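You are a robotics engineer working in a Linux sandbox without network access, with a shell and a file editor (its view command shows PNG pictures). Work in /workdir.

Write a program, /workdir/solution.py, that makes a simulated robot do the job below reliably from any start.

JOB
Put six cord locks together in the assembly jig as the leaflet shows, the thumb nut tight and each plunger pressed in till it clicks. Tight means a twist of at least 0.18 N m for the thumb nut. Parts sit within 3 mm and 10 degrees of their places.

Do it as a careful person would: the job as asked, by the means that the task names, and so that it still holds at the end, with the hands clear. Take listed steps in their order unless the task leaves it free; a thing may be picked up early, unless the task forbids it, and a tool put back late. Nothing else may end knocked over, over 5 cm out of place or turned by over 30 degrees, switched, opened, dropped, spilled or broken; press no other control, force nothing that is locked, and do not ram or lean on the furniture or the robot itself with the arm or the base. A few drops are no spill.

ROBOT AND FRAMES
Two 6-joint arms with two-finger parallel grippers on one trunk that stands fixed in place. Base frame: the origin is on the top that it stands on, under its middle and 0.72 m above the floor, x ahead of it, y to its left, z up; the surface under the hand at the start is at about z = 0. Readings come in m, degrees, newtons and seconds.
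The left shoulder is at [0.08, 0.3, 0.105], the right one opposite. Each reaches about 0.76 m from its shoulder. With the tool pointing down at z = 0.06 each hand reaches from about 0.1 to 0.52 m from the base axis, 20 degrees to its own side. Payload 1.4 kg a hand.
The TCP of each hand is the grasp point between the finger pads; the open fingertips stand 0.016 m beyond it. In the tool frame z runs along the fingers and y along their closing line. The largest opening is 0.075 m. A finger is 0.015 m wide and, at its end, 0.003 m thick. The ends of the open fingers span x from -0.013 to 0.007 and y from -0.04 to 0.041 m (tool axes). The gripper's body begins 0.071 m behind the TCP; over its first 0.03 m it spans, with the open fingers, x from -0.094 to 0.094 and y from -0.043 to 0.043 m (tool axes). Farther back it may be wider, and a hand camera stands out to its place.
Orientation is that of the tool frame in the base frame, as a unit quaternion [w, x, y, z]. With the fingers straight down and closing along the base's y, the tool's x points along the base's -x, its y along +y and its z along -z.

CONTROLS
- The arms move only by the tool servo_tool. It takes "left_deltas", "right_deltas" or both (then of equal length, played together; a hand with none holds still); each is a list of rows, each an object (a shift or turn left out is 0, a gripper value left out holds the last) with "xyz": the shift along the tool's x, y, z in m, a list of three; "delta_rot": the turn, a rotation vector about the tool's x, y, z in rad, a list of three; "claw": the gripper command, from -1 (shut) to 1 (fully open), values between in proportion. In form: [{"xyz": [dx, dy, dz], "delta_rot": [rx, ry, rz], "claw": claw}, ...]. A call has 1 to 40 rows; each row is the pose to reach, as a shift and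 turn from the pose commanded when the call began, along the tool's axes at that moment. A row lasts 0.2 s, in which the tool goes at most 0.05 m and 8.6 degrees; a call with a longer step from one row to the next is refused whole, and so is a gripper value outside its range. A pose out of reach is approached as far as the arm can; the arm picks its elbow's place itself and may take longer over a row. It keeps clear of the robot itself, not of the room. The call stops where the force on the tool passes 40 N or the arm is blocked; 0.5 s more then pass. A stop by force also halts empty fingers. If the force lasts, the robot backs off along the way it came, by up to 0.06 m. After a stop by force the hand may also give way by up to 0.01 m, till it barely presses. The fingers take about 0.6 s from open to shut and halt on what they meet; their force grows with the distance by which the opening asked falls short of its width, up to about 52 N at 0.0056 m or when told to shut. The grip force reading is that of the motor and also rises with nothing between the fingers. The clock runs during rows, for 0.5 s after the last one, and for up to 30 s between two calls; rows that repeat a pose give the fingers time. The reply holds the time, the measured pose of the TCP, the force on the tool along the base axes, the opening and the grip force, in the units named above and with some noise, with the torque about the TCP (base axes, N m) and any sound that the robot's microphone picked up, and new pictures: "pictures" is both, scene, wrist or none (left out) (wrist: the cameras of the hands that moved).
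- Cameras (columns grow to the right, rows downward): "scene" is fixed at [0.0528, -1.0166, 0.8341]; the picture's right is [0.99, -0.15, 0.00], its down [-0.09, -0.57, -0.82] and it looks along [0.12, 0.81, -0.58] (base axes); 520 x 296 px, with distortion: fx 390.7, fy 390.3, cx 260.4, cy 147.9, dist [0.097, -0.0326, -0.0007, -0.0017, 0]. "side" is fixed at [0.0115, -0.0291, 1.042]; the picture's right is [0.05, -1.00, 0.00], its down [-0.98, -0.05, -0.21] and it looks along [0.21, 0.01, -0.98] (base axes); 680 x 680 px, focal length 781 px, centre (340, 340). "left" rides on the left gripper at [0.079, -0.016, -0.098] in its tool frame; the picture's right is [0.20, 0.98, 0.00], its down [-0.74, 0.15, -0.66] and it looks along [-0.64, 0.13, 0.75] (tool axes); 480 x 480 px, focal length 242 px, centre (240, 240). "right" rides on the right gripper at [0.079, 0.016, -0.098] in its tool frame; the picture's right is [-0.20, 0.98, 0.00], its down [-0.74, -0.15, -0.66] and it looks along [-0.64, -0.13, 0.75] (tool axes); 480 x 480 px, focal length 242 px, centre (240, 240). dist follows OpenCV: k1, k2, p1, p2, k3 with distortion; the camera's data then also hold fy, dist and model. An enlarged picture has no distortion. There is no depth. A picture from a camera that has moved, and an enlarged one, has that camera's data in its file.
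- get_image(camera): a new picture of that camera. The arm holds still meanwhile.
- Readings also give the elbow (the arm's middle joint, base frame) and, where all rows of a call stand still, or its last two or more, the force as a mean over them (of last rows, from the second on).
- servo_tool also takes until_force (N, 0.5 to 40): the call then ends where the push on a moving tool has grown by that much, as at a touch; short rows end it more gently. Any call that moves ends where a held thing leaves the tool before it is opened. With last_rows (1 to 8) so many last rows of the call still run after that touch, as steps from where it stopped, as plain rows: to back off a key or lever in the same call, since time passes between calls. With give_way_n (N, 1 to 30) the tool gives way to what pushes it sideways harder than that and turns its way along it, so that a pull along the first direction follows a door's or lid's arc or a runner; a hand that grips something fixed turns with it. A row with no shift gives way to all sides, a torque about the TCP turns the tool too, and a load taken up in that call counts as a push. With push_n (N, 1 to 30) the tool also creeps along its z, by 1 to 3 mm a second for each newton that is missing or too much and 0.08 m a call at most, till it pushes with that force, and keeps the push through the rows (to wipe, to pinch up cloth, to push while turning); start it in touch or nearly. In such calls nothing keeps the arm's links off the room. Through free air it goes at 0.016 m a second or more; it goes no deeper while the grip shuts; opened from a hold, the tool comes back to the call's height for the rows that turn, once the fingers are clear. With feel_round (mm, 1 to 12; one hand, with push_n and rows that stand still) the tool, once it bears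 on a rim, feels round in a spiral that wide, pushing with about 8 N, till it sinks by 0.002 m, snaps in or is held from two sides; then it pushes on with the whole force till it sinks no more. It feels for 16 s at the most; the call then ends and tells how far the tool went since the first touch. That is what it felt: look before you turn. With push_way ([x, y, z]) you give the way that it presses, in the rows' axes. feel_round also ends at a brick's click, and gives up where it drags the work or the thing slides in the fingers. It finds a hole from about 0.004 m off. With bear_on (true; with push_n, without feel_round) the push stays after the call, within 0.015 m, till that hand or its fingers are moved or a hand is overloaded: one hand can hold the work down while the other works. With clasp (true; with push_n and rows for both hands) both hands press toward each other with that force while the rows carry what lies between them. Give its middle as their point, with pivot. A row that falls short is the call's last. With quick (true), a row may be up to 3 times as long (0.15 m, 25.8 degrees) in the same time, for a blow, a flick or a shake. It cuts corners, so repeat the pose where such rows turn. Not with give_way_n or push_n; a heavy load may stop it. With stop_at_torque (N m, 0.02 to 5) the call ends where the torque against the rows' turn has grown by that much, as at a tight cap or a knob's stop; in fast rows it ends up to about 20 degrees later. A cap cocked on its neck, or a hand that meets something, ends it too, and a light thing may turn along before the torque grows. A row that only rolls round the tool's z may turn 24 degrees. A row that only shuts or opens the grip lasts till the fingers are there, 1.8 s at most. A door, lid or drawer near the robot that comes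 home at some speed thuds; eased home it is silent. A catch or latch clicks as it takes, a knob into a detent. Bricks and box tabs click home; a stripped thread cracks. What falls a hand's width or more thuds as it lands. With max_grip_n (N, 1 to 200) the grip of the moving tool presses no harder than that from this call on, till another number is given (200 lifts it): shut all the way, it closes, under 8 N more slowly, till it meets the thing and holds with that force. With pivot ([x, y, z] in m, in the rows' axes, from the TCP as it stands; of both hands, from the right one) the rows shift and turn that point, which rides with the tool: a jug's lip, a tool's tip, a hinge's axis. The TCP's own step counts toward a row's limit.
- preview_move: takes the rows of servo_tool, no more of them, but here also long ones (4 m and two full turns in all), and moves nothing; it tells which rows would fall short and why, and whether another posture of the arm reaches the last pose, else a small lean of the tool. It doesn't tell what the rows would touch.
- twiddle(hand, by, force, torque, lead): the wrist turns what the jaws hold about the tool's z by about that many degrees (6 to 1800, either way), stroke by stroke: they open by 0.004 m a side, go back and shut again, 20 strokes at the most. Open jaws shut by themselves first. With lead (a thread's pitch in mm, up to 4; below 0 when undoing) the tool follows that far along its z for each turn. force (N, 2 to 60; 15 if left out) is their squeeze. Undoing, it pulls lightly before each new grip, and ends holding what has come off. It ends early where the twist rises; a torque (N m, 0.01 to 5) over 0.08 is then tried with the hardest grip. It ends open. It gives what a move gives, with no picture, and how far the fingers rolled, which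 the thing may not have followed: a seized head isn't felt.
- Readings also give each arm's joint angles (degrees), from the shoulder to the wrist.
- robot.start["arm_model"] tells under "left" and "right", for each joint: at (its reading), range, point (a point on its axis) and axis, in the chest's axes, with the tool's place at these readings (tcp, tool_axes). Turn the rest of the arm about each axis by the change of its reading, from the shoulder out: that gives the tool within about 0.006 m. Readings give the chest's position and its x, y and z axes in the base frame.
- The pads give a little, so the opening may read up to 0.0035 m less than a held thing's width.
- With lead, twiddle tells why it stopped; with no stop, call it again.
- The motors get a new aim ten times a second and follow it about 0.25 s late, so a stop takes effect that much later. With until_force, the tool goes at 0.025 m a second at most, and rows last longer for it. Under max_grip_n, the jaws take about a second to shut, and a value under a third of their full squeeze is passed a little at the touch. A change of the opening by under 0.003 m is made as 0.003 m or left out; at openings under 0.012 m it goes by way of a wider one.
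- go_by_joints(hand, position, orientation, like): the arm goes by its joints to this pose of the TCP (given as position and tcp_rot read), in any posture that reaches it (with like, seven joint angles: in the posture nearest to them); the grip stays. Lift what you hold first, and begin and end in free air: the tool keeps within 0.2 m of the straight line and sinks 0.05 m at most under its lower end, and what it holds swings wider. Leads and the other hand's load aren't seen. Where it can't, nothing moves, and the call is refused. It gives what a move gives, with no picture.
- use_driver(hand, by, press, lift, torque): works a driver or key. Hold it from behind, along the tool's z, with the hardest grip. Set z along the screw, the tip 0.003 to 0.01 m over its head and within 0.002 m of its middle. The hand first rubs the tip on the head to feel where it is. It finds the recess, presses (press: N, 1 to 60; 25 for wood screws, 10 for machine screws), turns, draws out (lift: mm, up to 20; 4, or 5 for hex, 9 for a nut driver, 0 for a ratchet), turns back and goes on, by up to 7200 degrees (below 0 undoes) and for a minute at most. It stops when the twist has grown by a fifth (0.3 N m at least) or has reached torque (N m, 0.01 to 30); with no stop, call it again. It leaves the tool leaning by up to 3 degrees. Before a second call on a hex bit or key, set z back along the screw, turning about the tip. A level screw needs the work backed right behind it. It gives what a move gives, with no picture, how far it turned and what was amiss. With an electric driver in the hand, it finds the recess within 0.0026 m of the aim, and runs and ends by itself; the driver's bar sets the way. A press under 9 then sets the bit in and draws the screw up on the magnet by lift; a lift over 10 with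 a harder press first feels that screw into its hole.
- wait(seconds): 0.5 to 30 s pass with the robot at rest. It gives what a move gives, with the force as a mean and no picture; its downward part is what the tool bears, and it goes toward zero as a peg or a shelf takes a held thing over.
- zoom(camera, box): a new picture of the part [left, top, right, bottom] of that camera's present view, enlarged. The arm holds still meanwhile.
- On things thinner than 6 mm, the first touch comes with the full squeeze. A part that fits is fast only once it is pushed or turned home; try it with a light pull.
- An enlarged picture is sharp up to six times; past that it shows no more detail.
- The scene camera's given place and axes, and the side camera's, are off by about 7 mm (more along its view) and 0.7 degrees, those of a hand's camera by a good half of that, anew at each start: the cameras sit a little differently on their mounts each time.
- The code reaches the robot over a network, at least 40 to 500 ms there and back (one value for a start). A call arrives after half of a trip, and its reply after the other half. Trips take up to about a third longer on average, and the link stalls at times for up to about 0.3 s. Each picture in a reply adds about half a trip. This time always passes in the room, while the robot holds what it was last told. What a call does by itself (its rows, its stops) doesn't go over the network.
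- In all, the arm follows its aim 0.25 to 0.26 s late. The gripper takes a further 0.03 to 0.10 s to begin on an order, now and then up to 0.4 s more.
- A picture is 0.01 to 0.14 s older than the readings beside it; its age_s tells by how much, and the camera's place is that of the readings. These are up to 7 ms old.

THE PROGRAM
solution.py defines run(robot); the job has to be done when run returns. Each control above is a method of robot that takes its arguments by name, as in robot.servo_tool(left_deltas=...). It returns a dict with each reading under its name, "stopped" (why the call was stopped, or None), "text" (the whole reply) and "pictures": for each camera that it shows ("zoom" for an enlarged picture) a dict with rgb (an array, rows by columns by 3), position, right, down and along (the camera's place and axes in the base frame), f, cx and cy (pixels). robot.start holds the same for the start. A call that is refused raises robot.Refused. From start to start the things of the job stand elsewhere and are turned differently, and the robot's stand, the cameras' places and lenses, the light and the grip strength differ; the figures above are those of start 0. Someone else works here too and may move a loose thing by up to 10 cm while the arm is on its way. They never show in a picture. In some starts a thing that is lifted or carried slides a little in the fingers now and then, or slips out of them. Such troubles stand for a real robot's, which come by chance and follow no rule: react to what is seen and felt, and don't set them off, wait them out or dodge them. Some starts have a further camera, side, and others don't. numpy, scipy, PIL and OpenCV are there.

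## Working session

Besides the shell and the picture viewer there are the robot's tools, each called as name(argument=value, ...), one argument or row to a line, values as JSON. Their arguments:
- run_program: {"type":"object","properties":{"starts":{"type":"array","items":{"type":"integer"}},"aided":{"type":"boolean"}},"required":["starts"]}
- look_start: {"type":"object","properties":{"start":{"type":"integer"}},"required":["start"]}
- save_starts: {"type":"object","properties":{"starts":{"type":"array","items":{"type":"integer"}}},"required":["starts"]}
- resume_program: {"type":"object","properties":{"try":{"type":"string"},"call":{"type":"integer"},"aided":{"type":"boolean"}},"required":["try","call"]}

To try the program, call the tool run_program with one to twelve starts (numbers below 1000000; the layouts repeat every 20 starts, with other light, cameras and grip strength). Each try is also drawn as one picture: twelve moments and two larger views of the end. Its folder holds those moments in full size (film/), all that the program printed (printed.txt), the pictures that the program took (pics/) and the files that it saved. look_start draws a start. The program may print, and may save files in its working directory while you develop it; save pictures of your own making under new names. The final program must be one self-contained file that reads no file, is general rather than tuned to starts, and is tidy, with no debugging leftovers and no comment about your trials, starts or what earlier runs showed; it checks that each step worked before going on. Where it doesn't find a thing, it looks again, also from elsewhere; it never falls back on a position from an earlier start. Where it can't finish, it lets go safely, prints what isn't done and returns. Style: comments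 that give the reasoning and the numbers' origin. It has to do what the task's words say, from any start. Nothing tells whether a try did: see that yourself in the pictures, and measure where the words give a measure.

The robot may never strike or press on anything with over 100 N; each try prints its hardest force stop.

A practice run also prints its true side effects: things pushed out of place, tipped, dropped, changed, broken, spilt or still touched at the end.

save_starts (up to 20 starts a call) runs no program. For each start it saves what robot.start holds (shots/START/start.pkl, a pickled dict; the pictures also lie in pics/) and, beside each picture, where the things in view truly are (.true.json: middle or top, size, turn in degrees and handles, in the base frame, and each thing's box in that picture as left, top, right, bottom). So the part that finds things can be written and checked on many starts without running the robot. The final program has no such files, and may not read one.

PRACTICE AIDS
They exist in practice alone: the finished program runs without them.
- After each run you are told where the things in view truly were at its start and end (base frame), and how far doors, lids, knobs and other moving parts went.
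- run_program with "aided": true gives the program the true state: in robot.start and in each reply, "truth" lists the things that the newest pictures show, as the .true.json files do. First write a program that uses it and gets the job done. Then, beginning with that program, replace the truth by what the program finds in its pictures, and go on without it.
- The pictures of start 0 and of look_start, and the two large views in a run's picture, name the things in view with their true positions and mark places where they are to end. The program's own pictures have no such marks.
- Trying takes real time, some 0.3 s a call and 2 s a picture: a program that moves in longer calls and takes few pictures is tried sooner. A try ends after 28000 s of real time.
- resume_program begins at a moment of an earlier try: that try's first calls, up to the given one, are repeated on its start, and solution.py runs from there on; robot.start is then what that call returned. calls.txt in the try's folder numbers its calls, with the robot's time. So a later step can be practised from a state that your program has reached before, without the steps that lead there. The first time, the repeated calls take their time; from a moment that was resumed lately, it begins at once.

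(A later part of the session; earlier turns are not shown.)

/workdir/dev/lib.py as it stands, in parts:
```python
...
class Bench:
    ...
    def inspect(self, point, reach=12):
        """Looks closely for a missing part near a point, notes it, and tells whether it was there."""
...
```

run_program(
  starts=[226,227,239,240,241,242,243,244,245,248,249,254],
)

```text
start 226: the program ran to its end; ended at 1778 s after 1101 calls; force stops 0; side effects: none; picture: runs/047_start226/film.png
truly, at the start (base frame, m): keeper bar middle [0.465, 0.068, 0.006], turned -87.0 degrees; cord lock ball middle [0.196, 0.295, 0.01], turned 89.0 degrees; small spring middle [0.518, -0.144, 0.005], turned -97.0 degrees; cord lock ball middle [0.355, 0.436, 0.01], turned 101.0 degrees; small spring middle [0.417, 0.196, 0.005], turned 83.0 degrees; cord lock ball middle [0.422, 0.369, 0.01], turned -98.0 degrees; cord lock ball middle [0.457, 0.29, 0.01], turned 85.0 degrees; small spring middle [0.409, 0.138, 0.005], turned 174.0 degrees; cord lock ball middle [0.471, 0.247, 0.01], turned 130.0 degrees; cord lock ball middle [0.432, -0.129, 0.01], turned -89.0 degrees; thumb nut middle [0.154, -0.046, 0.008], turned -67.0 degrees; loose plunger middle [0.174, 0.156, 0.006], turned -90.0 degrees; loose plunger middle [0.168, -0.106, 0.006], turned 41.0 degrees; loose plunger middle [0.205, -0.115, 0.006], turned -80.0 degrees; loose plunger middle [0.234, 0.17, 0.006], turned 41.0 degrees; loose plunger middle [0.253, -0.13, 0.006], turned 159.0 degrees
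truly, at the end (base frame, m): keeper bar middle [0.27, 0.122, 0.024], turned -90.0 degrees; cord lock ball middle [0.27, 0.195, 0.019], turned 89.0 degrees; cord lock ball middle [0.27, 0.049, 0.019], turned 90.0 degrees; cord lock ball middle [0.27, 0.081, 0.019], turned 89.0 degrees; cord lock ball middle [0.27, 0.163, 0.019], turned 89.0 degrees; cord lock ball middle [0.27, 0.227, 0.019], turned 87.0 degrees; cord lock ball middle [0.27, 0.017, 0.019], turned -90.0 degrees; thumb nut middle [0.27, 0.122, 0.038], turned 156.0 degrees; loose plunger middle [0.27, 0.163, 0.032], turned 90.0 degrees; loose plunger middle [0.27, 0.049, 0.032], turned 90.0 degrees; loose plunger middle [0.27, 0.017, 0.032], turned -90.0 degrees; loose plunger middle [0.27, 0.227, 0.032], turned 89.0 degrees; loose plunger middle [0.27, 0.081, 0.032], turned -92.0 degrees; loose plunger middle [0.27, 0.195, 0.032], turned 89.0 degrees; sample tube middle [0.245, -0.251, 0.033], turned -31.0 degrees; sample tube middle [0.311, -0.251, 0.033], turned 0.0 degrees
All six cord locks are put together.
troubles 0 real 2612 cpu 95

start 227: the program ran to its end; ended at 1794 s after 1327 calls; force stops 0; side effects: none; picture: runs/047_start227/film.png
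truly, at the start (base frame, m): keeper bar middle [0.44, 0.148, 0.006], turned -90.0 degrees; cord lock ball middle [0.311, 0.053, 0.01], turned 68.0 degrees; small spring middle [0.32, -0.113, 0.005], turned -120.0 degrees; cord lock ball middle [0.343, 0.38, 0.01], turned -151.0 degrees; small spring middle [0.136, -0.073, 0.005], turned 29.0 degrees; cord lock ball middle [0.474, -0.021, 0.01], turned -96.0 degrees; small spring middle [0.443, -0.215, 0.005], turned 127.0 degrees; cord lock ball middle [0.225, 0.29, 0.01], turned -93.0 degrees; small spring middle [0.201, 0.101, 0.005], turned 33.0 degrees; cord lock ball middle [0.218, 0.03, 0.01], turned 176.0 degrees; small spring middle [0.326, 0.089, 0.005], turned -117.0 degrees; cord lock ball middle [0.455, -0.113, 0.01], turned -152.0 degrees; small spring middle [0.503, -0.12, 0.005], turned 31.0 degrees; thumb nut middle [0.13, 0.049, 0.008], turned 103.0 degrees; loose plunger middle [0.195, -0.101, 0.006], turned -30.0 degrees; loose plunger middle [0.206, -0.026, 0.006], turned 119.0 degrees
truly, at the end (base frame, m): keeper bar middle [0.27, 0.022, 0.024], turned 90.0 degrees; cord lock ball middle [0.27, 0.063, 0.019], turned 88.0 degrees; small spring middle [0.27, -0.084, 0.016], turned -15.0 degrees; cord lock ball middle [0.27, 0.095, 0.019], turned 90.0 degrees; small spring middle [0.27, -0.051, 0.016], turned 122.0 degrees; cord lock ball middle [0.27, -0.051, 0.019], turned -91.0 degrees; cord lock ball middle [0.27, 0.127, 0.019], turned 89.0 degrees; small spring middle [0.27, 0.127, 0.016], turned -89.0 degrees; cord lock ball middle [0.27, -0.019, 0.019], turned 89.0 degrees; small spring middle [0.27, 0.095, 0.016], turned -54.0 degrees; cord lock ball middle [0.27, -0.083, 0.019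], turned -91.0 degrees; small spring middle [0.27, -0.019, 0.016], turned 11.0 degrees; thumb nut middle [0.27, 0.022, 0.038], turned 39.0 degrees; loose plunger middle [0.27, -0.083, 0.032], turned -91.0 degrees; loose plunger middle [0.27, -0.019, 0.032], turned 89.0 degrees; loose plunger middle [0.27, 0.063, 0.032], turned 87.0 degrees
All six cord locks are put together.
troubles 1 real 2730 cpu 104

start 239: the program ran to its end; ended at 1853 s after 1370 calls; force stops 0; side effects: none; picture: runs/047_start239/film.png
truly, at the start (base frame, m): keeper bar middle [0.419, 0.113, 0.006], turned -92.0 degrees; cord lock ball middle [0.488, -0.126, 0.01], turned 115.0 degrees; cord lock ball middle [0.159, 0.04, 0.01], turned -174.0 degrees; cord lock ball middle [0.323, -0.156, 0.01], turned -102.0 degrees; cord lock ball middle [0.247, 0.223, 0.01], turned 14.0 degrees; small spring middle [0.302, -0.267, 0.005], turned 90.0 degrees; cord lock ball middle [0.268, -0.264, 0.01], turned 0.0 degrees; cord lock ball middle [0.441, -0.076, 0.01], turned -111.0 degrees; small spring middle [0.329, -0.317, 0.005], turned 174.0 degrees; thumb nut middle [0.23, -0.189, 0.008], turned -105.0 degrees; loose plunger middle [0.488, -0.201, 0.006], turned -130.0 degrees; loose plunger middle [0.179, -0.326, 0.006], turned 171.0 degrees; loose plunger middle [0.31, -0.202, 0.006], turned -176.0 degrees; loose plunger middle [0.198, -0.146, 0.006], turned 18.0 degrees; loose plunger middle [0.477, -0.054, 0.006], turned 179.0 degrees; loose plunger middle [0.486, 0.087, 0.006], turned 140.0 degrees
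truly, at the end (base frame, m): keeper bar middle [0.27, -0.077, 0.024], turned -90.0 degrees; cord lock ball middle [0.27, -0.118, 0.019], turned 91.0 degrees; cord lock ball middle [0.27, -0.005, 0.019], turned 90.0 degrees; cord lock ball middle [0.27, -0.15, 0.019], turned -89.0 degrees; cord lock ball middle [0.27, 0.028, 0.019], turned -91.0 degrees; cord lock ball middle [0.27, -0.183, 0.019], turned 89.0 degrees; cord lock ball middle [0.27, -0.037, 0.019], turned -91.0 degrees; thumb nut middle [0.27, -0.078, 0.038], turned 65.0 degrees; loose plunger middle [0.27, -0.15, 0.032], turned -89.0 degrees; loose plunger middle [0.27, -0.005, 0.032], turned 90.0 degrees; loose plunger middle [0.27, -0.037, 0.032], turned -91.0 degrees; loose plunger middle [0.27, 0.028, 0.032], turned 88.0 degrees; loose plunger middle [0.27, -0.118, 0.032], turned 91.0 degrees; loose plunger middle [0.27, -0.183, 0.032], turned -91.0 degrees; sample tube middle [0.245, -0.382, 0.033], turned 141.0 degrees; sample tube middle [0.311, -0.383, 0.033], turned -78.0 degrees
All six cord locks are put together.
troubles 3 real 2785 cpu 115

start 240: the program ran to its end; ended at 1799 s after 1338 calls; force stops 0; side effects: none; picture: runs/047_start240/film.png
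truly, at the start (base frame, m): keeper bar middle [0.39, 0.098, 0.006], turned -90.0 degrees; cord lock ball middle [0.442, 0.092, 0.01], turned -42.0 degrees; cord lock ball middle [0.205, 0.182, 0.01], turned 73.0 degrees; cord lock ball middle [0.233, 0.309, 0.01], turned 35.0 degrees; small spring middle [0.467, -0.262, 0.005], turned -94.0 degrees; cord lock ball middle [0.191, 0.134, 0.009], turned 77.0 degrees; cord lock ball middle [0.337, -0.031, 0.01], turned -153.0 degrees; cord lock ball middle [0.394, -0.177, 0.01], turned -115.0 degrees; thumb nut middle [0.242, -0.21, 0.008], turned 103.0 degrees; loose plunger middle [0.148, 0.219, 0.006], turned -16.0 degrees; loose plunger middle [0.264, -0.024, 0.006], turned 167.0 degrees; loose plunger middle [0.419, -0.069, 0.006], turned 51.0 degrees; loose plunger middle [0.164, -0.045, 0.006], turned 70.0 degrees; loose plunger middle [0.42, -0.233, 0.006], turned 146.0 degrees; loose plunger middle [0.075, -0.09, 0.006], turned -165.0 degrees; sample tube middle [0.393, -0.332, 0.033], turned -172.0 degrees
truly, at the end (base frame, m): keeper bar middle [0.22, -0.028, 0.024], turned -90.0 degrees; cord lock ball middle [0.22, -0.101, 0.019], turned -92.0 degrees; cord lock ball middle [0.22, 0.013, 0.019], turned 91.0 degrees; cord lock ball middle [0.22, 0.077, 0.019], turned -89.0 degrees; cord lock ball middle [0.22, 0.045, 0.019], turned 89.0 degrees; cord lock ball middle [0.22, -0.069, 0.019], turned -92.0 degrees; cord lock ball middle [0.22, -0.133, 0.019], turned -91.0 degrees; thumb nut middle [0.22, -0.028, 0.038], turned 83.0 degrees; loose plunger middle [0.22, 0.045, 0.032], turned 88.0 degrees; loose plunger middle [0.22, 0.077, 0.032], turned -89.0 degrees; loose plunger middle [0.22,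 -0.069, 0.032], turned 88.0 degrees; loose plunger middle [0.22, -0.133, 0.032], turned 88.0 degrees; loose plunger middle [0.22, 0.013, 0.032], turned -89.0 degrees; loose plunger middle [0.22, -0.101, 0.032], turned 87.0 degrees; sample tube middle [0.261, -0.333, 0.033], turned -78.0 degrees; sample tube middle [0.327, -0.332, 0.033], turned 47.0 degrees
All six cord locks are put together.
troubles 0 real 2730 cpu 120

start 241: the program ran to its end; ended at 1986 s after 1299 calls; force stops 0; side effects: none; picture: runs/047_start241/film.png
truly, at the start (base frame, m): keeper bar middle [0.389, 0.211, 0.006], turned -93.0 degrees; cord lock ball middle [0.259, 0.164, 0.01], turned 113.0 degrees; small spring middle [0.34, 0.144, 0.005], turned 58.0 degrees; cord lock ball middle [0.229, 0.436, 0.01], turned -37.0 degrees; cord lock ball middle [0.419, -0.084, 0.01], turned 97.0 degrees; cord lock ball middle [0.201, 0.306, 0.01], turned -63.0 degrees; cord lock ball middle [0.414, 0.012, 0.01], turned -132.0 degrees; small spring middle [0.447, 0.176, 0.005], turned 165.0 degrees; cord lock ball middle [0.409, -0.031, 0.01], turned -67.0 degrees; thumb nut middle [0.232, -0.116, 0.008], turned -80.0 degrees; loose plunger middle [0.317, -0.202, 0.006], turned 110.0 degrees; loose plunger middle [0.44, -0.144, 0.006], turned 19.0 degrees; loose plunger middle [0.129, 0.041, 0.006], turned -63.0 degrees; loose plunger middle [0.306, 0.084, 0.006], turned -178.0 degrees; loose plunger middle [0.449, -0.211, 0.006], turned -87.0 degrees; loose plunger middle [0.152, -0.141, 0.006], turned 11.0 degrees
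truly, at the end (base frame, m): keeper bar middle [0.22, 0.072, 0.024], turned 90.0 degrees; cord lock ball middle [0.22, 0.145, 0.019], turned 89.0 degrees; cord lock ball middle [0.22, 0.113, 0.019], turned -92.0 degrees; cord lock ball middle [0.22, -0.033, 0.019], turned 90.0 degrees; cord lock ball middle [0.22, 0.177, 0.019], turned -91.0 degrees; cord lock ball middle [0.22, -0.001, 0.019], turned -90.0 degrees; cord lock ball middle [0.22, 0.031, 0.019], turned 88.0 degrees; thumb nut middle [0.22, 0.072, 0.038], turned -95.0 degrees; loose plunger middle [0.22, -0.001, 0.032], turned -90.0 degrees; loose plunger middle [0.22, -0.033, 0.032], turned 90.0 degrees; loose plunger middle [0.22, 0.177, 0.032], turned 89.0 degrees; loose plunger middle [0.22, 0.145, 0.032], turned 89.0 degrees; loose plunger middle [0.22, 0.113, 0.032], turned -92.0 degrees; loose plunger middle [0.22, 0.031, 0.032], turned -92.0 degrees; sample tube middle [0.261, -0.301, 0.033], turned 0.0 degrees; sample tube middle [0.327, -0.301, 0.033], turned -125.0 degrees
All six cord locks are put together.
troubles 1 real 2877 cpu 110

start 242: the program ran to its end; ended at 1671 s after 1307 calls; force stops 0; side effects: none; picture: runs/047_start242/film.png
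truly, at the start (base frame, m): keeper bar middle [0.462, 0.114, 0.006], turned -96.0 degrees; cord lock ball middle [0.331, 0.308, 0.01], turned -6.0 degrees; small spring middle [0.499, -0.184, 0.005], turned 24.0 degrees; cord lock ball middle [0.419, 0.317, 0.01], turned -26.0 degrees; cord lock ball middle [0.225, 0.009, 0.01], turned -60.0 degrees; small spring middle [0.226, -0.149, 0.005], turned -105.0 degrees; cord lock ball middle [0.312, -0.071, 0.01], turned -101.0 degrees; small spring middle [0.208, -0.094, 0.005], turned -77.0 degrees; cord lock ball middle [0.177, 0.234, 0.01], turned -104.0 degrees; small spring middle [0.479, -0.088, 0.005], turned 140.0 degrees; cord lock ball middle [0.22, 0.128, 0.01], turned -86.0 degrees; small spring middle [0.433, -0.046, 0.005], turned 15.0 degrees; thumb nut middle [0.129, -0.107, 0.008], turned 111.0 degrees; loose plunger middle [0.335, 0.027, 0.006], turned 1.0 degrees; loose plunger middle [0.259, -0.225, 0.006], turned 145.0 degrees; loose plunger middle [0.127, -0.168, 0.006], turned -128.0 degrees
truly, at the end (base frame, m): keeper bar middle [0.27, 0.023, 0.024], turned 90.0 degrees; cord lock ball middle [0.27, 0.063, 0.019], turned -91.0 degrees; cord lock ball middle [0.27, 0.127, 0.019], turned -90.0 degrees; cord lock ball middle [0.27, -0.019, 0.019], turned -90.0 degrees; small spring middle [0.27, -0.051, 0.016], turned -143.0 degrees; cord lock ball middle [0.27, -0.083, 0.019], turned -90.0 degrees; small spring middle [0.27, -0.081, 0.016], turned -159.0 degrees; cord lock ball middle [0.27, -0.051, 0.019], turned -91.0 degrees; small spring middle [0.27, 0.063, 0.016], turned 169.0 degrees; cord lock ball middle [0.27, 0.095, 0.019], turned -90.0 degrees; small spring middle [0.271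, -0.02, 0.016], turned -121.0 degrees; thumb nut middle [0.27, 0.023, 0.038], turned -11.0 degrees; loose plunger middle [0.27, 0.127, 0.032], turned -90.0 degrees; loose plunger middle [0.27, -0.051, 0.032], turned -91.0 degrees; loose plunger middle [0.27, -0.083, 0.032], turned -90.0 degrees; loose plunger middle [0.27, -0.019, 0.032], turned -89.0 degrees
All six cord locks are put together.
troubles 1 real 2589 cpu 108

start 243: the program ran to its end; ended at 2339 s after 1447 calls; force stops 0; side effects: none; picture: runs/047_start243/film.png
truly, at the start (base frame, m): keeper bar middle [0.44, 0.148, 0.006], turned -90.0 degrees; cord lock ball middle [0.373, 0.017, 0.01], turned -128.0 degrees; cord lock ball middle [0.499, 0.163, 0.01], turned 68.0 degrees; small spring middle [0.499, -0.029, 0.005], turned -162.0 degrees; cord lock ball middle [0.324, -0.055, 0.01], turned -90.0 degrees; cord lock ball middle [0.384, 0.343, 0.01], turned -12.0 degrees; small spring middle [0.316, 0.039, 0.005], turned 45.0 degrees; cord lock ball middle [0.312, 0.079, 0.01], turned -140.0 degrees; cord lock ball middle [0.231, 0.099, 0.01], turned 46.0 degrees; small spring middle [0.466, -0.178, 0.005], turned -130.0 degrees; thumb nut middle [0.134, -0.199, 0.008], turned 28.0 degrees; loose plunger middle [0.173, 0.027, 0.006], turned -79.0 degrees; loose plunger middle [0.49, -0.096, 0.006], turned 90.0 degrees; loose plunger middle [0.218, -0.082, 0.006], turned 154.0 degrees; loose plunger middle [0.396, 0.152, 0.006], turned -76.0 degrees; loose plunger middle [0.294, -0.191, 0.006], turned -11.0 degrees
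truly, at the end (base frame, m): keeper bar middle [0.271, 0.023, 0.024], turned 90.0 degrees; cord lock ball middle [0.27, 0.128, 0.019], turned 88.0 degrees; cord lock ball middle [0.27, -0.082, 0.019], turned 90.0 degrees; small spring middle [0.271, -0.017, 0.016], turned -148.0 degrees; cord lock ball middle [0.27, -0.05, 0.019], turned -91.0 degrees; cord lock ball middle [0.27, -0.018, 0.019], turned -89.0 degrees; small spring middle [0.27, 0.065, 0.016], turned 165.0 degrees; cord lock ball middle [0.27, 0.064, 0.019], turned 89.0 degrees; cord lock ball middle [0.27, 0.096, 0.019], turned 90.0 degrees; small spring middle [0.27, -0.082, 0.016], turned -160.0 degrees; thumb nut middle [0.27, 0.023, 0.038], turned 71.0 degrees; loose plunger middle [0.27, 0.128, 0.032], turned 87.0 degrees; loose plunger middle [0.27, -0.018, 0.032], turned -89.0 degrees; loose plunger middle [0.27, 0.096, 0.032], turned 90.0 degrees; loose plunger middle [0.27, 0.064, 0.032], turned 88.0 degrees; loose plunger middle [0.27, -0.05, 0.032], turned 89.0 degrees
All six cord locks are put together.
troubles 2 real 3080 cpu 126

start 244: the program ran to its end; ended at 1704 s after 1229 calls; force stops 0; side effects: none; picture: runs/047_start244/film.png
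truly, at the start (base frame, m): keeper bar middle [0.44, 0.248, 0.006], turned -90.0 degrees; cord lock ball middle [0.393, 0.165, 0.01], turned 54.0 degrees; small spring middle [0.331, -0.087, 0.005], turned -86.0 degrees; cord lock ball middle [0.334, 0.474, 0.01], turned -109.0 degrees; cord lock ball middle [0.307, 0.106, 0.01], turned 22.0 degrees; small spring middle [0.488, 0.085, 0.005], turned -123.0 degrees; cord lock ball middle [0.139, 0.371, 0.01], turned 141.0 degrees; cord lock ball middle [0.436, 0.009, 0.009], turned 88.0 degrees; small spring middle [0.499, 0.128, 0.005], turned 173.0 degrees; cord lock ball middle [0.229, 0.051, 0.01], turned -14.0 degrees; small spring middle [0.485, -0.048, 0.005], turned -88.0 degrees; thumb nut middle [0.465, -0.097, 0.008], turned 13.0 degrees; loose plunger middle [0.219, -0.059, 0.006], turned -73.0 degrees; loose plunger middle [0.165, -0.015, 0.006], turned 38.0 degrees; loose plunger middle [0.1, 0.147, 0.006], turned 109.0 degrees; loose plunger middle [0.492, 0.293, 0.006], turned -68.0 degrees
truly, at the end (base frame, m): keeper bar middle [0.27, 0.122, 0.024], turned 90.0 degrees; cord lock ball middle [0.27, 0.163, 0.019], turned 90.0 degrees; small spring middle [0.27, 0.018, 0.016], turned 28.0 degrees; cord lock ball middle [0.27, 0.195, 0.019], turned 90.0 degrees; cord lock ball middle [0.27, 0.081, 0.019], turned -88.0 degrees; small spring middle [0.27, 0.08, 0.016], turned 47.0 degrees; cord lock ball middle [0.27, 0.227, 0.019], turned 90.0 degrees; cord lock ball middle [0.27, 0.017, 0.019], turned 91.0 degrees; cord lock ball middle [0.27, 0.049, 0.019], turned -89.0 degrees; small spring middle [0.27, 0.196, 0.016], turned -133.0 degrees; thumb nut middle [0.27, 0.122, 0.038], turned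 100.0 degrees; loose plunger middle [0.27, 0.049, 0.032], turned -89.0 degrees; loose plunger middle [0.27, 0.017, 0.032], turned 91.0 degrees; loose plunger middle [0.27, 0.227, 0.032], turned 90.0 degrees; loose plunger middle [0.27, 0.195, 0.032], turned 90.0 degrees; loose plunger middle [0.27, 0.163, 0.032], turned 90.0 degrees
All six cord locks are put together.
troubles 0 real 2615 cpu 107

start 245: the program ran to its end; ended at 2017 s after 1326 calls; force stops 0; side effects: none; picture: runs/047_start245/film.png
truly, at the start (base frame, m): keeper bar middle [0.431, 0.219, 0.006], turned -90.0 degrees; cord lock ball middle [0.199, 0.1, 0.01], turned 65.0 degrees; cord lock ball middle [0.495, 0.066, 0.01], turned 85.0 degrees; cord lock ball middle [0.197, 0.188, 0.01], turned -75.0 degrees; small spring middle [0.167, -0.125, 0.005], turned -74.0 degrees; cord lock ball middle [0.493, 0.161, 0.01], turned 41.0 degrees; cord lock ball middle [0.2, 0.282, 0.01], turned 54.0 degrees; cord lock ball middle [0.323, -0.029, 0.01], turned -115.0 degrees; small spring middle [0.493, -0.083, 0.005], turned 76.0 degrees; thumb nut middle [0.195, 0.047, 0.008], turned 79.0 degrees; loose plunger middle [0.284, 0.26, 0.006], turned -178.0 degrees; loose plunger middle [0.218, -0.22, 0.006], turned 140.0 degrees; loose plunger middle [0.459, -0.127, 0.006], turned 100.0 degrees; loose plunger middle [0.494, -0.19, 0.006], turned -34.0 degrees; loose plunger middle [0.496, -0.143, 0.006], turned 80.0 degrees; loose plunger middle [0.196, -0.049, 0.006], turned -107.0 degrees
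truly, at the end (base frame, m): keeper bar middle [0.27, 0.023, 0.024], turned -90.0 degrees; cord lock ball middle [0.27, 0.096, 0.019], turned 89.0 degrees; cord lock ball middle [0.27, -0.05, 0.019], turned -91.0 degrees; cord lock ball middle [0.27, 0.064, 0.019], turned -89.0 degrees; small spring middle [0.27, -0.083, 0.016], turned 13.0 degrees; cord lock ball middle [0.27, -0.082, 0.019], turned -92.0 degrees; cord lock ball middle [0.27, 0.128, 0.019], turned -91.0 degrees; cord lock ball middle [0.27, -0.018, 0.019], turned -92.0 degrees; thumb nut middle [0.27, 0.022, 0.038], turned 152.0 degrees; loose plunger middle [0.27, 0.128, 0.032], turned 87.0 degrees; loose plunger middle [0.27, 0.064, 0.032], turned 92.0 degrees; loose plunger middle [0.27, -0.082, 0.032], turned 88.0 degrees; loose plunger middle [0.27, -0.018, 0.032], turned -92.0 degrees; loose plunger middle [0.27, -0.05, 0.032], turned -91.0 degrees; loose plunger middle [0.27, 0.096, 0.032], turned 88.0 degrees; sample tube middle [0.245, -0.351, 0.033], turned -31.0 degrees
All six cord locks are put together.
troubles 3 real 2820 cpu 108

start 248: the program ran to its end; ended at 1705 s after 1227 calls; force stops 0; side effects: none; picture: runs/047_start248/film.png
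truly, at the start (base frame, m): keeper bar middle [0.431, 0.173, 0.006], turned -94.0 degrees; cord lock ball middle [0.288, 0.272, 0.01], turned 92.0 degrees; small spring middle [0.149, -0.083, 0.005], turned 97.0 degrees; cord lock ball middle [0.491, 0.153, 0.01], turned -6.0 degrees; small spring middle [0.237, 0.05, 0.005], turned -118.0 degrees; cord lock ball middle [0.352, 0.294, 0.01], turned 133.0 degrees; small spring middle [0.48, 0.044, 0.005], turned -123.0 degrees; cord lock ball middle [0.323, -0.101, 0.01], turned 74.0 degrees; small spring middle [0.497, -0.021, 0.005], turned 152.0 degrees; cord lock ball middle [0.186, -0.143, 0.01], turned 135.0 degrees; small spring middle [0.496, -0.174, 0.005], turned -9.0 degrees; cord lock ball middle [0.307, 0.09, 0.01], turned -131.0 degrees; small spring middle [0.379, 0.036, 0.005], turned -39.0 degrees; thumb nut middle [0.109, -0.139, 0.008], turned 117.0 degrees; loose plunger middle [0.298, 0.202, 0.006], turned 172.0 degrees; loose plunger middle [0.453, 0.008, 0.006], turned -166.0 degrees
truly, at the end (base frame, m): keeper bar middle [0.27, 0.023, 0.024], turned 90.0 degrees; small spring middle [0.27, -0.084, 0.016], turned -153.0 degrees; cord lock ball middle [0.27, -0.018, 0.019], turned -90.0 degrees; small spring middle [0.27, 0.065, 0.016], turned 150.0 degrees; cord lock ball middle [0.27, 0.064, 0.019], turned 90.0 degrees; small spring middle [0.27, 0.097, 0.016], turned 53.0 degrees; cord lock ball middle [0.27, -0.082, 0.019], turned 90.0 degrees; small spring middle [0.27, -0.052, 0.016], turned 91.0 degrees; cord lock ball middle [0.27, -0.05, 0.019], turned -89.0 degrees; small spring middle [0.27, 0.127, 0.016], turned 5.0 degrees; cord lock ball middle [0.27, 0.096, 0.019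], turned 89.0 degrees; small spring middle [0.27, -0.018, 0.016], turned -43.0 degrees; thumb nut middle [0.27, 0.023, 0.038], turned -173.0 degrees; loose plunger middle [0.27, 0.128, 0.032], turned 88.0 degrees; loose plunger middle [0.27, -0.018, 0.032], turned -90.0 degrees; loose plunger middle [0.27, -0.05, 0.032], turned -90.0 degrees
All six cord locks are put together.
troubles 1 real 2588 cpu 108

start 249: the program ran to its end; ended at 1814 s after 1130 calls; force stops 0; side effects: none; picture: runs/047_start249/film.png
truly, at the start (base frame, m): keeper bar middle [0.44, 0.248, 0.006], turned -90.0 degrees; cord lock ball middle [0.196, 0.238, 0.01], turned -35.0 degrees; small spring middle [0.32, 0.239, 0.005], turned 78.0 degrees; cord lock ball middle [0.194, 0.315, 0.01], turned 47.0 degrees; cord lock ball middle [0.24, 0.382, 0.01], turned -103.0 degrees; small spring middle [0.439, -0.128, 0.005], turned 19.0 degrees; cord lock ball middle [0.398, 0.152, 0.01], turned 90.0 degrees; cord lock ball middle [0.222, -0.119, 0.01], turned -174.0 degrees; cord lock ball middle [0.493, 0.204, 0.01], turned -42.0 degrees; thumb nut middle [0.456, 0.041, 0.008], turned 157.0 degrees; loose plunger middle [0.397, 0.241, 0.006], turned 51.0 degrees; loose plunger middle [0.329, 0.136, 0.006], turned 27.0 degrees; loose plunger middle [0.304, -0.001, 0.006], turned 82.0 degrees; loose plunger middle [0.22, -0.005, 0.006], turned -53.0 degrees; loose plunger middle [0.32, 0.175, 0.006], turned 117.0 degrees; loose plunger middle [0.513, -0.134, 0.006], turned -179.0 degrees
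truly, at the end (base frame, m): keeper bar middle [0.27, 0.122, 0.024], turned 90.0 degrees; cord lock ball middle [0.27, 0.227, 0.019], turned -90.0 degrees; cord lock ball middle [0.27, 0.195, 0.019], turned -90.0 degrees; cord lock ball middle [0.27, 0.081, 0.019], turned 89.0 degrees; cord lock ball middle [0.27, 0.163, 0.019], turned 90.0 degrees; cord lock ball middle [0.27, 0.017, 0.019], turned -89.0 degrees; cord lock ball middle [0.27, 0.049, 0.019], turned -90.0 degrees; thumb nut middle [0.27, 0.123, 0.038], turned -16.0 degrees; loose plunger middle [0.27, 0.163, 0.032], turned 91.0 degrees; loose plunger middle [0.27, 0.195, 0.032], turned 90.0 degrees; loose plunger middle [0.27, 0.017, 0.032], turned 91.0 degrees; loose plunger middle [0.27, 0.049, 0.032], turned -90.0 degrees; loose plunger middle [0.27, 0.227, 0.032], turned 90.0 degrees; loose plunger middle [0.27, 0.081, 0.032], turned -92.0 degrees; sample tube middle [0.245, -0.251, 0.033], turned -31.0 degrees; sample tube middle [0.311, -0.251, 0.033], turned 0.0 degrees
All six cord locks are put together.
troubles 0 real 2664 cpu 96

start 254: the program ran to its end; ended at 2084 s after 1315 calls; force stops 0; side effects: none; picture: runs/047_start254/film.png
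truly, at the start (base frame, m): keeper bar middle [0.438, 0.184, 0.006], turned -89.0 degrees; cord lock ball middle [0.49, 0.199, 0.01], turned 130.0 degrees; cord lock ball middle [0.387, 0.033, 0.01], turned 85.0 degrees; small spring middle [0.474, -0.097, 0.005], turned 37.0 degrees; cord lock ball middle [0.241, 0.244, 0.01], turned 178.0 degrees; cord lock ball middle [0.16, -0.01, 0.01], turned 82.0 degrees; cord lock ball middle [0.495, 0.074, 0.01], turned 149.0 degrees; cord lock ball middle [0.297, 0.259, 0.01], turned -169.0 degrees; thumb nut middle [0.134, -0.144, 0.008], turned 137.0 degrees; loose plunger middle [0.309, -0.03, 0.006], turned 162.0 degrees; loose plunger middle [0.47, -0.185, 0.006], turned -9.0 degrees; loose plunger middle [0.444, -0.005, 0.006], turned -149.0 degrees; loose plunger middle [0.21, -0.146, 0.006], turned -152.0 degrees; loose plunger middle [0.309, 0.048, 0.006], turned 106.0 degrees; loose plunger middle [0.198, 0.056, 0.006], turned -75.0 degrees; sample tube middle [0.377, -0.282, 0.033], turned 47.0 degrees
truly, at the end (base frame, m): keeper bar middle [0.27, 0.023, 0.024], turned 90.0 degrees; cord lock ball middle [0.27, -0.082, 0.019], turned 89.0 degrees; cord lock ball middle [0.27, 0.064, 0.019], turned 91.0 degrees; cord lock ball middle [0.27, 0.096, 0.019], turned 91.0 degrees; cord lock ball middle [0.27, -0.019, 0.019], turned 89.0 degrees; cord lock ball middle [0.27, -0.051, 0.019], turned 90.0 degrees; cord lock ball middle [0.27, 0.127, 0.019], turned 90.0 degrees; thumb nut middle [0.27, 0.023, 0.038], turned 150.0 degrees; loose plunger middle [0.27, 0.064, 0.032], turned -89.0 degrees; loose plunger middle [0.27, -0.082, 0.032], turned 90.0 degrees; loose plunger middle [0.27, -0.018, 0.032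], turned -91.0 degrees; loose plunger middle [0.27, -0.051, 0.032], turned 90.0 degrees; loose plunger middle [0.27, 0.096, 0.032], turned -88.0 degrees; loose plunger middle [0.27, 0.127, 0.032], turned 91.0 degrees; sample tube middle [0.245, -0.351, 0.033], turned -31.0 degrees; sample tube middle [0.245, -0.282, 0.033], turned 141.0 degrees
All six cord locks are put together.
troubles 1 real 2928 cpu 118
```

```bash
cd /workdir; grep TROUBLE runs/047*/log.txt | cut -c6-; echo; grep -ho "heard:[^|]*" runs/047*/replies.txt | sed 's/[0-9.]\+/N/g' | sort | uniq -c | sort -rn | head -20; for r in runs/047*; do echo $r $(grep -c "inspect.*None" $r/log.txt) $(grep -c pinch $r/log.txt) $(grep tight $r/log.txt | tail -4 | awk '{print $4}'); done
```

```text
047_start227/log.txt:438 TROUBLE something is in the way of the left hand
047_start239/log.txt:405 TROUBLE a part has slipped out of the right hand
047_start239/log.txt:666 TROUBLE a part has slipped out of the left hand
047_start239/log.txt:1354 TROUBLE the left arm can't get there
047_start241/log.txt:1078 TROUBLE the fingers don't have the plunger
047_start242/log.txt:465 TROUBLE something is in the way of the left hand
047_start243/log.txt:373 TROUBLE the left arm can't get there
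047_start243/log.txt:1361 TROUBLE a part has slipped out of the left hand
047_start245/log.txt:364 TROUBLE a part has slipped out of the left hand
047_start245/log.txt:720 TROUBLE something is in the way of the right hand
047_start245/log.txt:1209 TROUBLE the right arm can't get there
047_start248/log.txt:974 TROUBLE the right arm can't get there
047_start254/log.txt:395 TROUBLE the ball isn't where it was

     72 heard: snap
runs/047_start226 4 0 0.26 0.28 0.45 0.36
runs/047_start227 20 2 0.29 0.29 0.36 0.46
runs/047_start239 6 0 0.25 0.34 0.30 0.50
runs/047_start240 13 0 0.20 0.35 0.36 0.46
runs/047_start241 6 0 0.30 0.30 0.37 0.52
runs/047_start242 22 0 0.25 0.29 0.34 0.48
runs/047_start243 13 3 0.23 0.31 0.36 0.51
runs/047_start244 5 0 0.28 0.30 0.35 0.47
runs/047_start245 4 0 0.27 0.27 0.44 0.37
runs/047_start248 8 0 0.24 0.30 0.37 0.41
runs/047_start249 6 0 0.37 0.33 0.40 0.42
runs/047_start254 23 0 0.19 0.30 0.43 0.40
```

View /workdir/runs/047_start243/film.png

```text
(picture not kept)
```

```bash
cd /workdir && for a in "227 415 445" "242 445 470" "245 700 725" "239 1340 1360" "243 360 378" "245 1195 1212" "248 962 978"; do set -- $a; echo "== $1"; W=130 ./lg 047_start$1 $2 $3; done
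```

```text
== 227
438 TROUBLE something is in the way of the left hand
442 measure 0.90 [-0.3 0.22 1.12] [0.59 -1.05 -0.36]
445 measure 0.95 [-0.34 0.18 0.86] [0.65 0.18 0.5 ]
== 242
445 tight 87.61 0.27
446 tight 84.93 0.25
447 tight 83.17 0.29
448 tight 80.81 0.34
449 tight 78.87 0.48
451 lag [-0.21 -1.16 1.25]
453 measure 0.69 [-0.07 0.02 -0.25] [0. -0. -0.]
456 measure 0.81 [-0.05 0.47 -2.89] [-0. -0. -0.]
456 move spring [293.36 121.38 5. ] 24.74 left True [0. 0. 1.]
460 track 0.33 0.70 [2. -1.2 0.11]
461 lag [1.1 0.3 -4.79]
462 lag [4.08 -0.2 -9.77]
463 lag [1.43 0.4 1.45]
465 inspect [293.36 121.38 5. ] 0.00 ('spring', ([294.62, 120.96, 5. ]), (0.0), 0.7)
465 TROUBLE something is in the way of the left hand
465 move spring [294.62 120.96 5. ] 20.18 left True [0. 0. 1.]
468 track 0.37 0.70 [0.33 -1.54 0. ]
469 lag [-0.3 0.51 0.08]
470 track 0.32 0.70 [0.31 -1.51 -0. ]
== 245
701 lag [0.16 0.75 -0.03]
703 lag [0.62 0.04 -0.01]
706 socket -0.06
712 socket -0.06
718 socket -0.04
720 inspect [492.94 -84.84 25.47] 0.00 ('spring', ([493.95, -88.46, 5. ]), (0.0), 0.7)
720 TROUBLE something is in the way of the right hand
720 move spring [493.95 -88.46 5. ] 6.54 right True [0. 0. 1.]
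723 track 0.88 0.70 [0.97 -0.92 -0.07]
724 lag [-0.22 0.31 -0.24]
725 track 0.87 0.70 [0. 0. 0.]
== 239
1340 lag [-0.14 -0.95 1.08]
1342 lag [-0.41 0.48 -1.04]
1343 line [4.09 -0.87 2.24] [-6.64 -1.55 -0.91]
1345 lag [-0.77 0.39 -1.06]
1346 line [0.37 0.05 0.15] [-5.28 -0.98 -1.07]
1347 at [-0.51 0.27 0.46] 5.60
1354 head 23.50 0.60
1354 TROUBLE the left arm can't get there
1358 lag [0.65 -0.01 -1.4 ]
1359 lag [0.97 -0.02 -2.1 ]
1360 lag [1.19 -0.13 -1.7 ]
== 243
360 lag [0.97 1.58 -0.98]
361 line [0.59 -0.57 0.49] [-0.54 -0.3 0.22]
362 lag [1.55 0.25 1.38]
363 line [-0.97 0.97 -2.61] [-0.64 -0. 0.21]
364 lag [1.02 0.95 -0.4 ]
365 line [-0.14 -0.49 0.94] [-0.88 0. 0.16]
367 hold 17.20 0.71 [-0.13 -0.41 -0. ] [2.64 0.96 1.79]
367 at [-1.1 0.72 1.32] 7.30
373 measure 0.86 [-0.16 0.2 1.05] [0.47 -1.09 -1.59]
373 TROUBLE the left arm can't get there
376 measure 0.87 [-0.24 0.25 1.24] [0.46 -1.29 -0.7 ]
== 245
1195 lag [-1.82 -0.12 0.28]
1197 lag [-1.71 -0.44 1.29]
1200 inspect [149.46 -78.4 11.57] 0.00 ('plunger', ([150.69, -80.63, 10.6 ]), (0.0), np.float64(0.84))
1200 move plunger [150.69 -80.63 10.6 ] 3.20 right True [0. -0. 1.]
1206 track 0.74 0.98 [0.98 0.11 0.06]
1208 lag [0.4 -0.25 0.5 ]
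1209 inspect [151.66 -80.52 10.66] 0.00 ('plunger', ([151.11, -80.57, 10.6 ]), (0.0), np.float64(0.97))
1209 TROUBLE the right arm can't get there
1209 move plunger [151.11 -80.57 10.6 ] 3.94 right True [-0. -0. 1.]
1212 track 0.88 0.98 [0.12 0.81 0.05]
== 248
962 lag [0.84 -0.2 -1.65]
964 lag [0.55 -1.26 0.14]
967 inspect [159.48 -90.04 11.08] 0.00 ('plunger', ([162.95, -90.48, 10.6 ]), (0.0), np.float64(0.82))
967 move plunger [162.95 -90.48 10.6 ] 2.91 right True [0. -0. 1.]
971 track 0.81 0.92 [0.6 0.63 0.04]
972 lag [0.36 -0.18 0.23]
974 inspect [163.55 -89.84 10.65] 0.00 ('plunger', ([164.29, -90.05, 10.6 ]), (0.0), np.float64(0.79))
974 TROUBLE the right arm can't get there
974 move plunger [164.29 -90.05 10.6 ] 4.04 right True [0. 0. 1.]
977 track 0.87 0.93 [-2.08 0.83 0.11]
978 lag [0.16 0.18 -0.31]
```

```bash
cd /workdir && for a in "227 335 416" "245 680 703" "239 1325 1343" "242 470 490"; do set -- $a; echo "== $1"; W=130 ./lg 047_start$1 $2 $3; done; for a in "239 1349" "243 369" "245 1207" "248 973"; do set -- $a; grep "^$2 " runs/047_start$1/replies.txt | cut -c1-900; done
```

```text
== 227
335 line [0.09 -0.22 1.14] [-0.16 -0.19 -0.04]
337 hold 17.50 0.77 [-0.26 0.03 0. ] [-0.16 -1.33 -0.02]
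337 at [0.03 0.59 -0.35] 6.30
339 lag [1.13 -0.51 1.39]
342 measure 0.88 [-0.31 0.23 1.21] [0.69 -0.7 0.15]
342 move ball [349.14 372.43 10.2 ] 3.40 left True [-0. -0. 1.]
346 track 0.88 0.90 [-0.03 0.69 0.03]
347 lag [-0.91 0.3 0.51]
348 track 0.89 0.90 [0.1 -0.19 -0. ]
349 lag [-1.05 0.42 0.43]
350 lag [-2.1 -0.07 0.34]
351 lag [-0.64 -0.02 1.3 ]
352 lag [-1.89 -0.51 0.67]
353 lag [-1.78 -0.71 0.88]
354 track 0.87 0.93 [0.12 0.13 0.01]
354 down [0.11 0.35 -0.12]
356 lag [-1.46 -1.01 1.18]
359 hold 17.50 0.97 [-1.2 0.39 -0.1 ] [-0.64 0.99 0. ]
360 lag [0.67 -0.87 0.75]
361 lag [0.24 0.25 0.49]
362 line [-0.23 -0.18 -0.09] [-0.06 -0.26 0.04]
364 hold 17.50 0.90 [-0.23 -0.1 -0.01] [0.66 -1.36 0.48]
364 at [-0.37 0.57 -1.39] -2.50
366 lag [0.3 -0.82 0.19]
369 measure 0.87 [-0.13 0.02 -0.3 ] [-0.55 -0.95 -0.83]
373 measure 0.89 [0.25 0.17 1.5 ] [0.71 -0.78 -0.09]
376 measure 0.89 [-0.4 0.23 1.1 ] [0.71 -0.2 0.09]
380 measure 0.85 [0.12 0.07 -0.3 ] [-0.59 -0.84 -0.52]
383 measure 0.75 [0.12 -0.2 1.44] [-1.31 0.73 -2.1 ]
386 measure 0.91 [0.38 -0.04 0.78] [-0.89 -0.33 -0.62]
389 measure 0.92 [-0.17 0.02 -0.33] [-0.46 -0.7 -1. ]
389 move keeper bar [439.62 136.39 5.5 ] 3.67 left True [0. 0. 1.]
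391 track 1 1.00 [-0.14 0.59 0.18]
392 lag [-0.12 -0.47 -0.6 ]
393 track 1 1.00 [0.25 0.28 -0.03]
394 lag [-0.2 -0.43 -1.11]
395 lag [-0.19 -0.81 -1.43]
396 track 1 1.00 [0.16 -0.12 -0.21]
396 down [-0.2 0.51 0.52]
398 lag [-0.19 -0.81 -1.43]
399 lag [0.57 0.33 1.8 ]
402 lag [0.17 0.03 2.4 ]
405 bar 0.04 [1.98 -2.75 0.47 -0.5 -2.73 3.79]
== 245
680 line [-0.36 -0.26 0.15] [-0.22 0.09 0.12]
681 at [-0.32 -0.51 -1.15] 3.00
683 lag [2.28 -0.49 0.73]
686 socket 0.43
686 move spring [491.4 -85.59 5. ] 5.95 right True [0. 0. 1.]
689 track 0.85 0.70 [1.42 -2.19 -0.15]
690 lag [0.97 0. 1.37]
691 track 0.90 0.70 [0.6 -0.38 -0.04]
692 lag [0.83 0.52 1.71]
693 track 0.90 0.70 [-0.18 0.28 0.02]
694 lag [0.22 1.17 -0.03]
695 lag [0.91 1.24 1.04]
696 lag [0.52 0.74 0.47]
697 track 0.89 0.70 [-1.02 1.54 0.13]
698 lag [0.16 0.75 -0.03]
699 track 0.91 0.70 [-0.17 0.26 0.02]
699 down [0.45 -0.31 0.46]
701 lag [0.16 0.75 -0.03]
703 lag [0.62 0.04 -0.01]
== 239
1325 track 0.77 0.75 [-0.02 -0.02 0. ]
1326 lag [0.45 0.04 -2.28]
1327 lag [1.66 0.68 -2.51]
1328 lag [1.23 -0.09 -2.12]
1329 track 0.75 0.63 [0.5 1.85 -0.28]
1330 lag [1.27 0.32 -1.03]
1331 track 0.74 0.72 [0.23 -0.08 0.02]
1331 down [-0.39 -0.31 -1.12]
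1333 lag [1.19 1.27 0.75]
1336 hold 11.20 0.87 [0.14 -0.07 -0.03] [-0.84 -7.86 1.84]
1340 lag [-0.14 -0.95 1.08]
1342 lag [-0.41 0.48 -1.04]
1343 line [4.09 -0.87 2.24] [-6.64 -1.55 -0.91]
== 242
470 track 0.32 0.70 [0.31 -1.51 -0. ]
471 lag [-0.14 0.36 -1.2 ]
472 lag [0.29 0.41 -1.37]
473 track 0.22 0.70 [0.9 -1.25 0.05]
473 down [-0.49 -0.01 0.21]
475 lag [-0.18 1.21 0.18]
478 hold 6.00 0.77 [0.06 0.28 0. ] [0. -0. -0.]
480 lag [0.25 -0.03 -1.17]
481 lag [0.28 0.44 0.56]
482 line [-0.79 -0.37 -1.75] [-0.05 0.13 0.19]
483 lag [0.4 0.25 0.24]
484 line [0.06 0.18 0.59] [-0.12 0.01 -0.12]
485 at [0.01 -0.06 0.07] 3.20
487 lag [0.42 0.03 0.7 ]
1349 preview_move {'left_deltas': (27, {'xyz': [0.43293237207171975, -0.0041120318914630045, -0.29764019174490375], 'delta_rot': [-0.594283716394385, -0.030611900610017104, -1.6003537320084442]})} || every row is in reach
369 servo_tool {'left_deltas': (14, {'xyz': [0.2568023276646894, 0.05696213857300677, -0.1553959945535874], 'delta_rot': [-0.20401377349590272, -0.2865084945985218, -0.9242972811592558]})} || clock: 657.6 | left_position: [0.3522, 0.1717, 0.1973] | left_tcp_rot: [0.127, 0.334, 0.934, -0.021] | left_contact_force: [3.5, -1.9, 3.0] | left_wrist_torque: [0.01, 0.0, -0.04] | left_finger_gap: 0.0304 | left_gripper_force: 0.0 | left_joint angles: [25.1, 8.4, 0.0, 78.2, 78.7, 89.0, -14.1] | left_elbow: [0.1129, 0.275, 0.366] | right_position: [0.2674, -0.3288, 0.1946] | right_tcp_rot: [0.175, 0.067, 0.982, -0.016] | right_contact_force: [-1.2, 0.7, -1.6] | right_wrist_torque: [0.03, 0.02, -0.03] | right_finger_gap: 0.0363 | right_gripper_force: 0.0 | right_joint angles: [-7.5, -20.1, 0.0, 104.7, 75.1, 90.5, 0.2] | right_elbow: [-0.01, -0.291, 0.3529] | left joints allow a turn about the tool's 
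1207 preview_move {'right_deltas': (2, {'xyz': [-0.00015811545655455462, 0.00015043327903526915, -0.02199938648380266], 'delta_rot': [0.0002072642067228025, 9.035597363936683e-05, 2.3083770806148986e-06]})} || every row is in reach
973 servo_tool {'right_deltas': (6, {'xyz': [-0.04598079630037887, 0.00400060385897271, 0.004053421081308329], 'delta_rot': [-0.005324442071307967, -0.002778562328592398, -0.04056128588320339], 'claw': 1.0})} || clock: 1400.8 | left_position: [0.2678, 0.3296, 0.1926] | left_tcp_rot: [0.173, -0.065, 0.983, 0.012] | left_contact_force: [0.0, -0.9, -0.3] | left_wrist_torque: [0.01, -0.01, 0.0] | left_finger_gap: 0.036 | left_gripper_force: 0.0 | left_joint angles: [-8.1, -20.0, 0.0, 105.2, 74.7, 89.9, -0.4] | left_elbow: [-0.0099, 0.29, 0.353] | right_position: [0.198, -0.0661, 0.0717] | right_tcp_rot: [-0.009, -0.175, 0.984, 0.02] | right_contact_force: [0.4, 0.9, 0.7] | right_wrist_torque: [-0.02, 0.0, -0.01] | right_finger_gap: 0.075 | right_gripper_force: 0.1 | right_joint angles: [52.9, 8.1, 0.0, 108.2, 62.9, 87.6, 32.8] | right_elbow: [0.095, -0.2542, 0.3659] | right joints allow a tu
```

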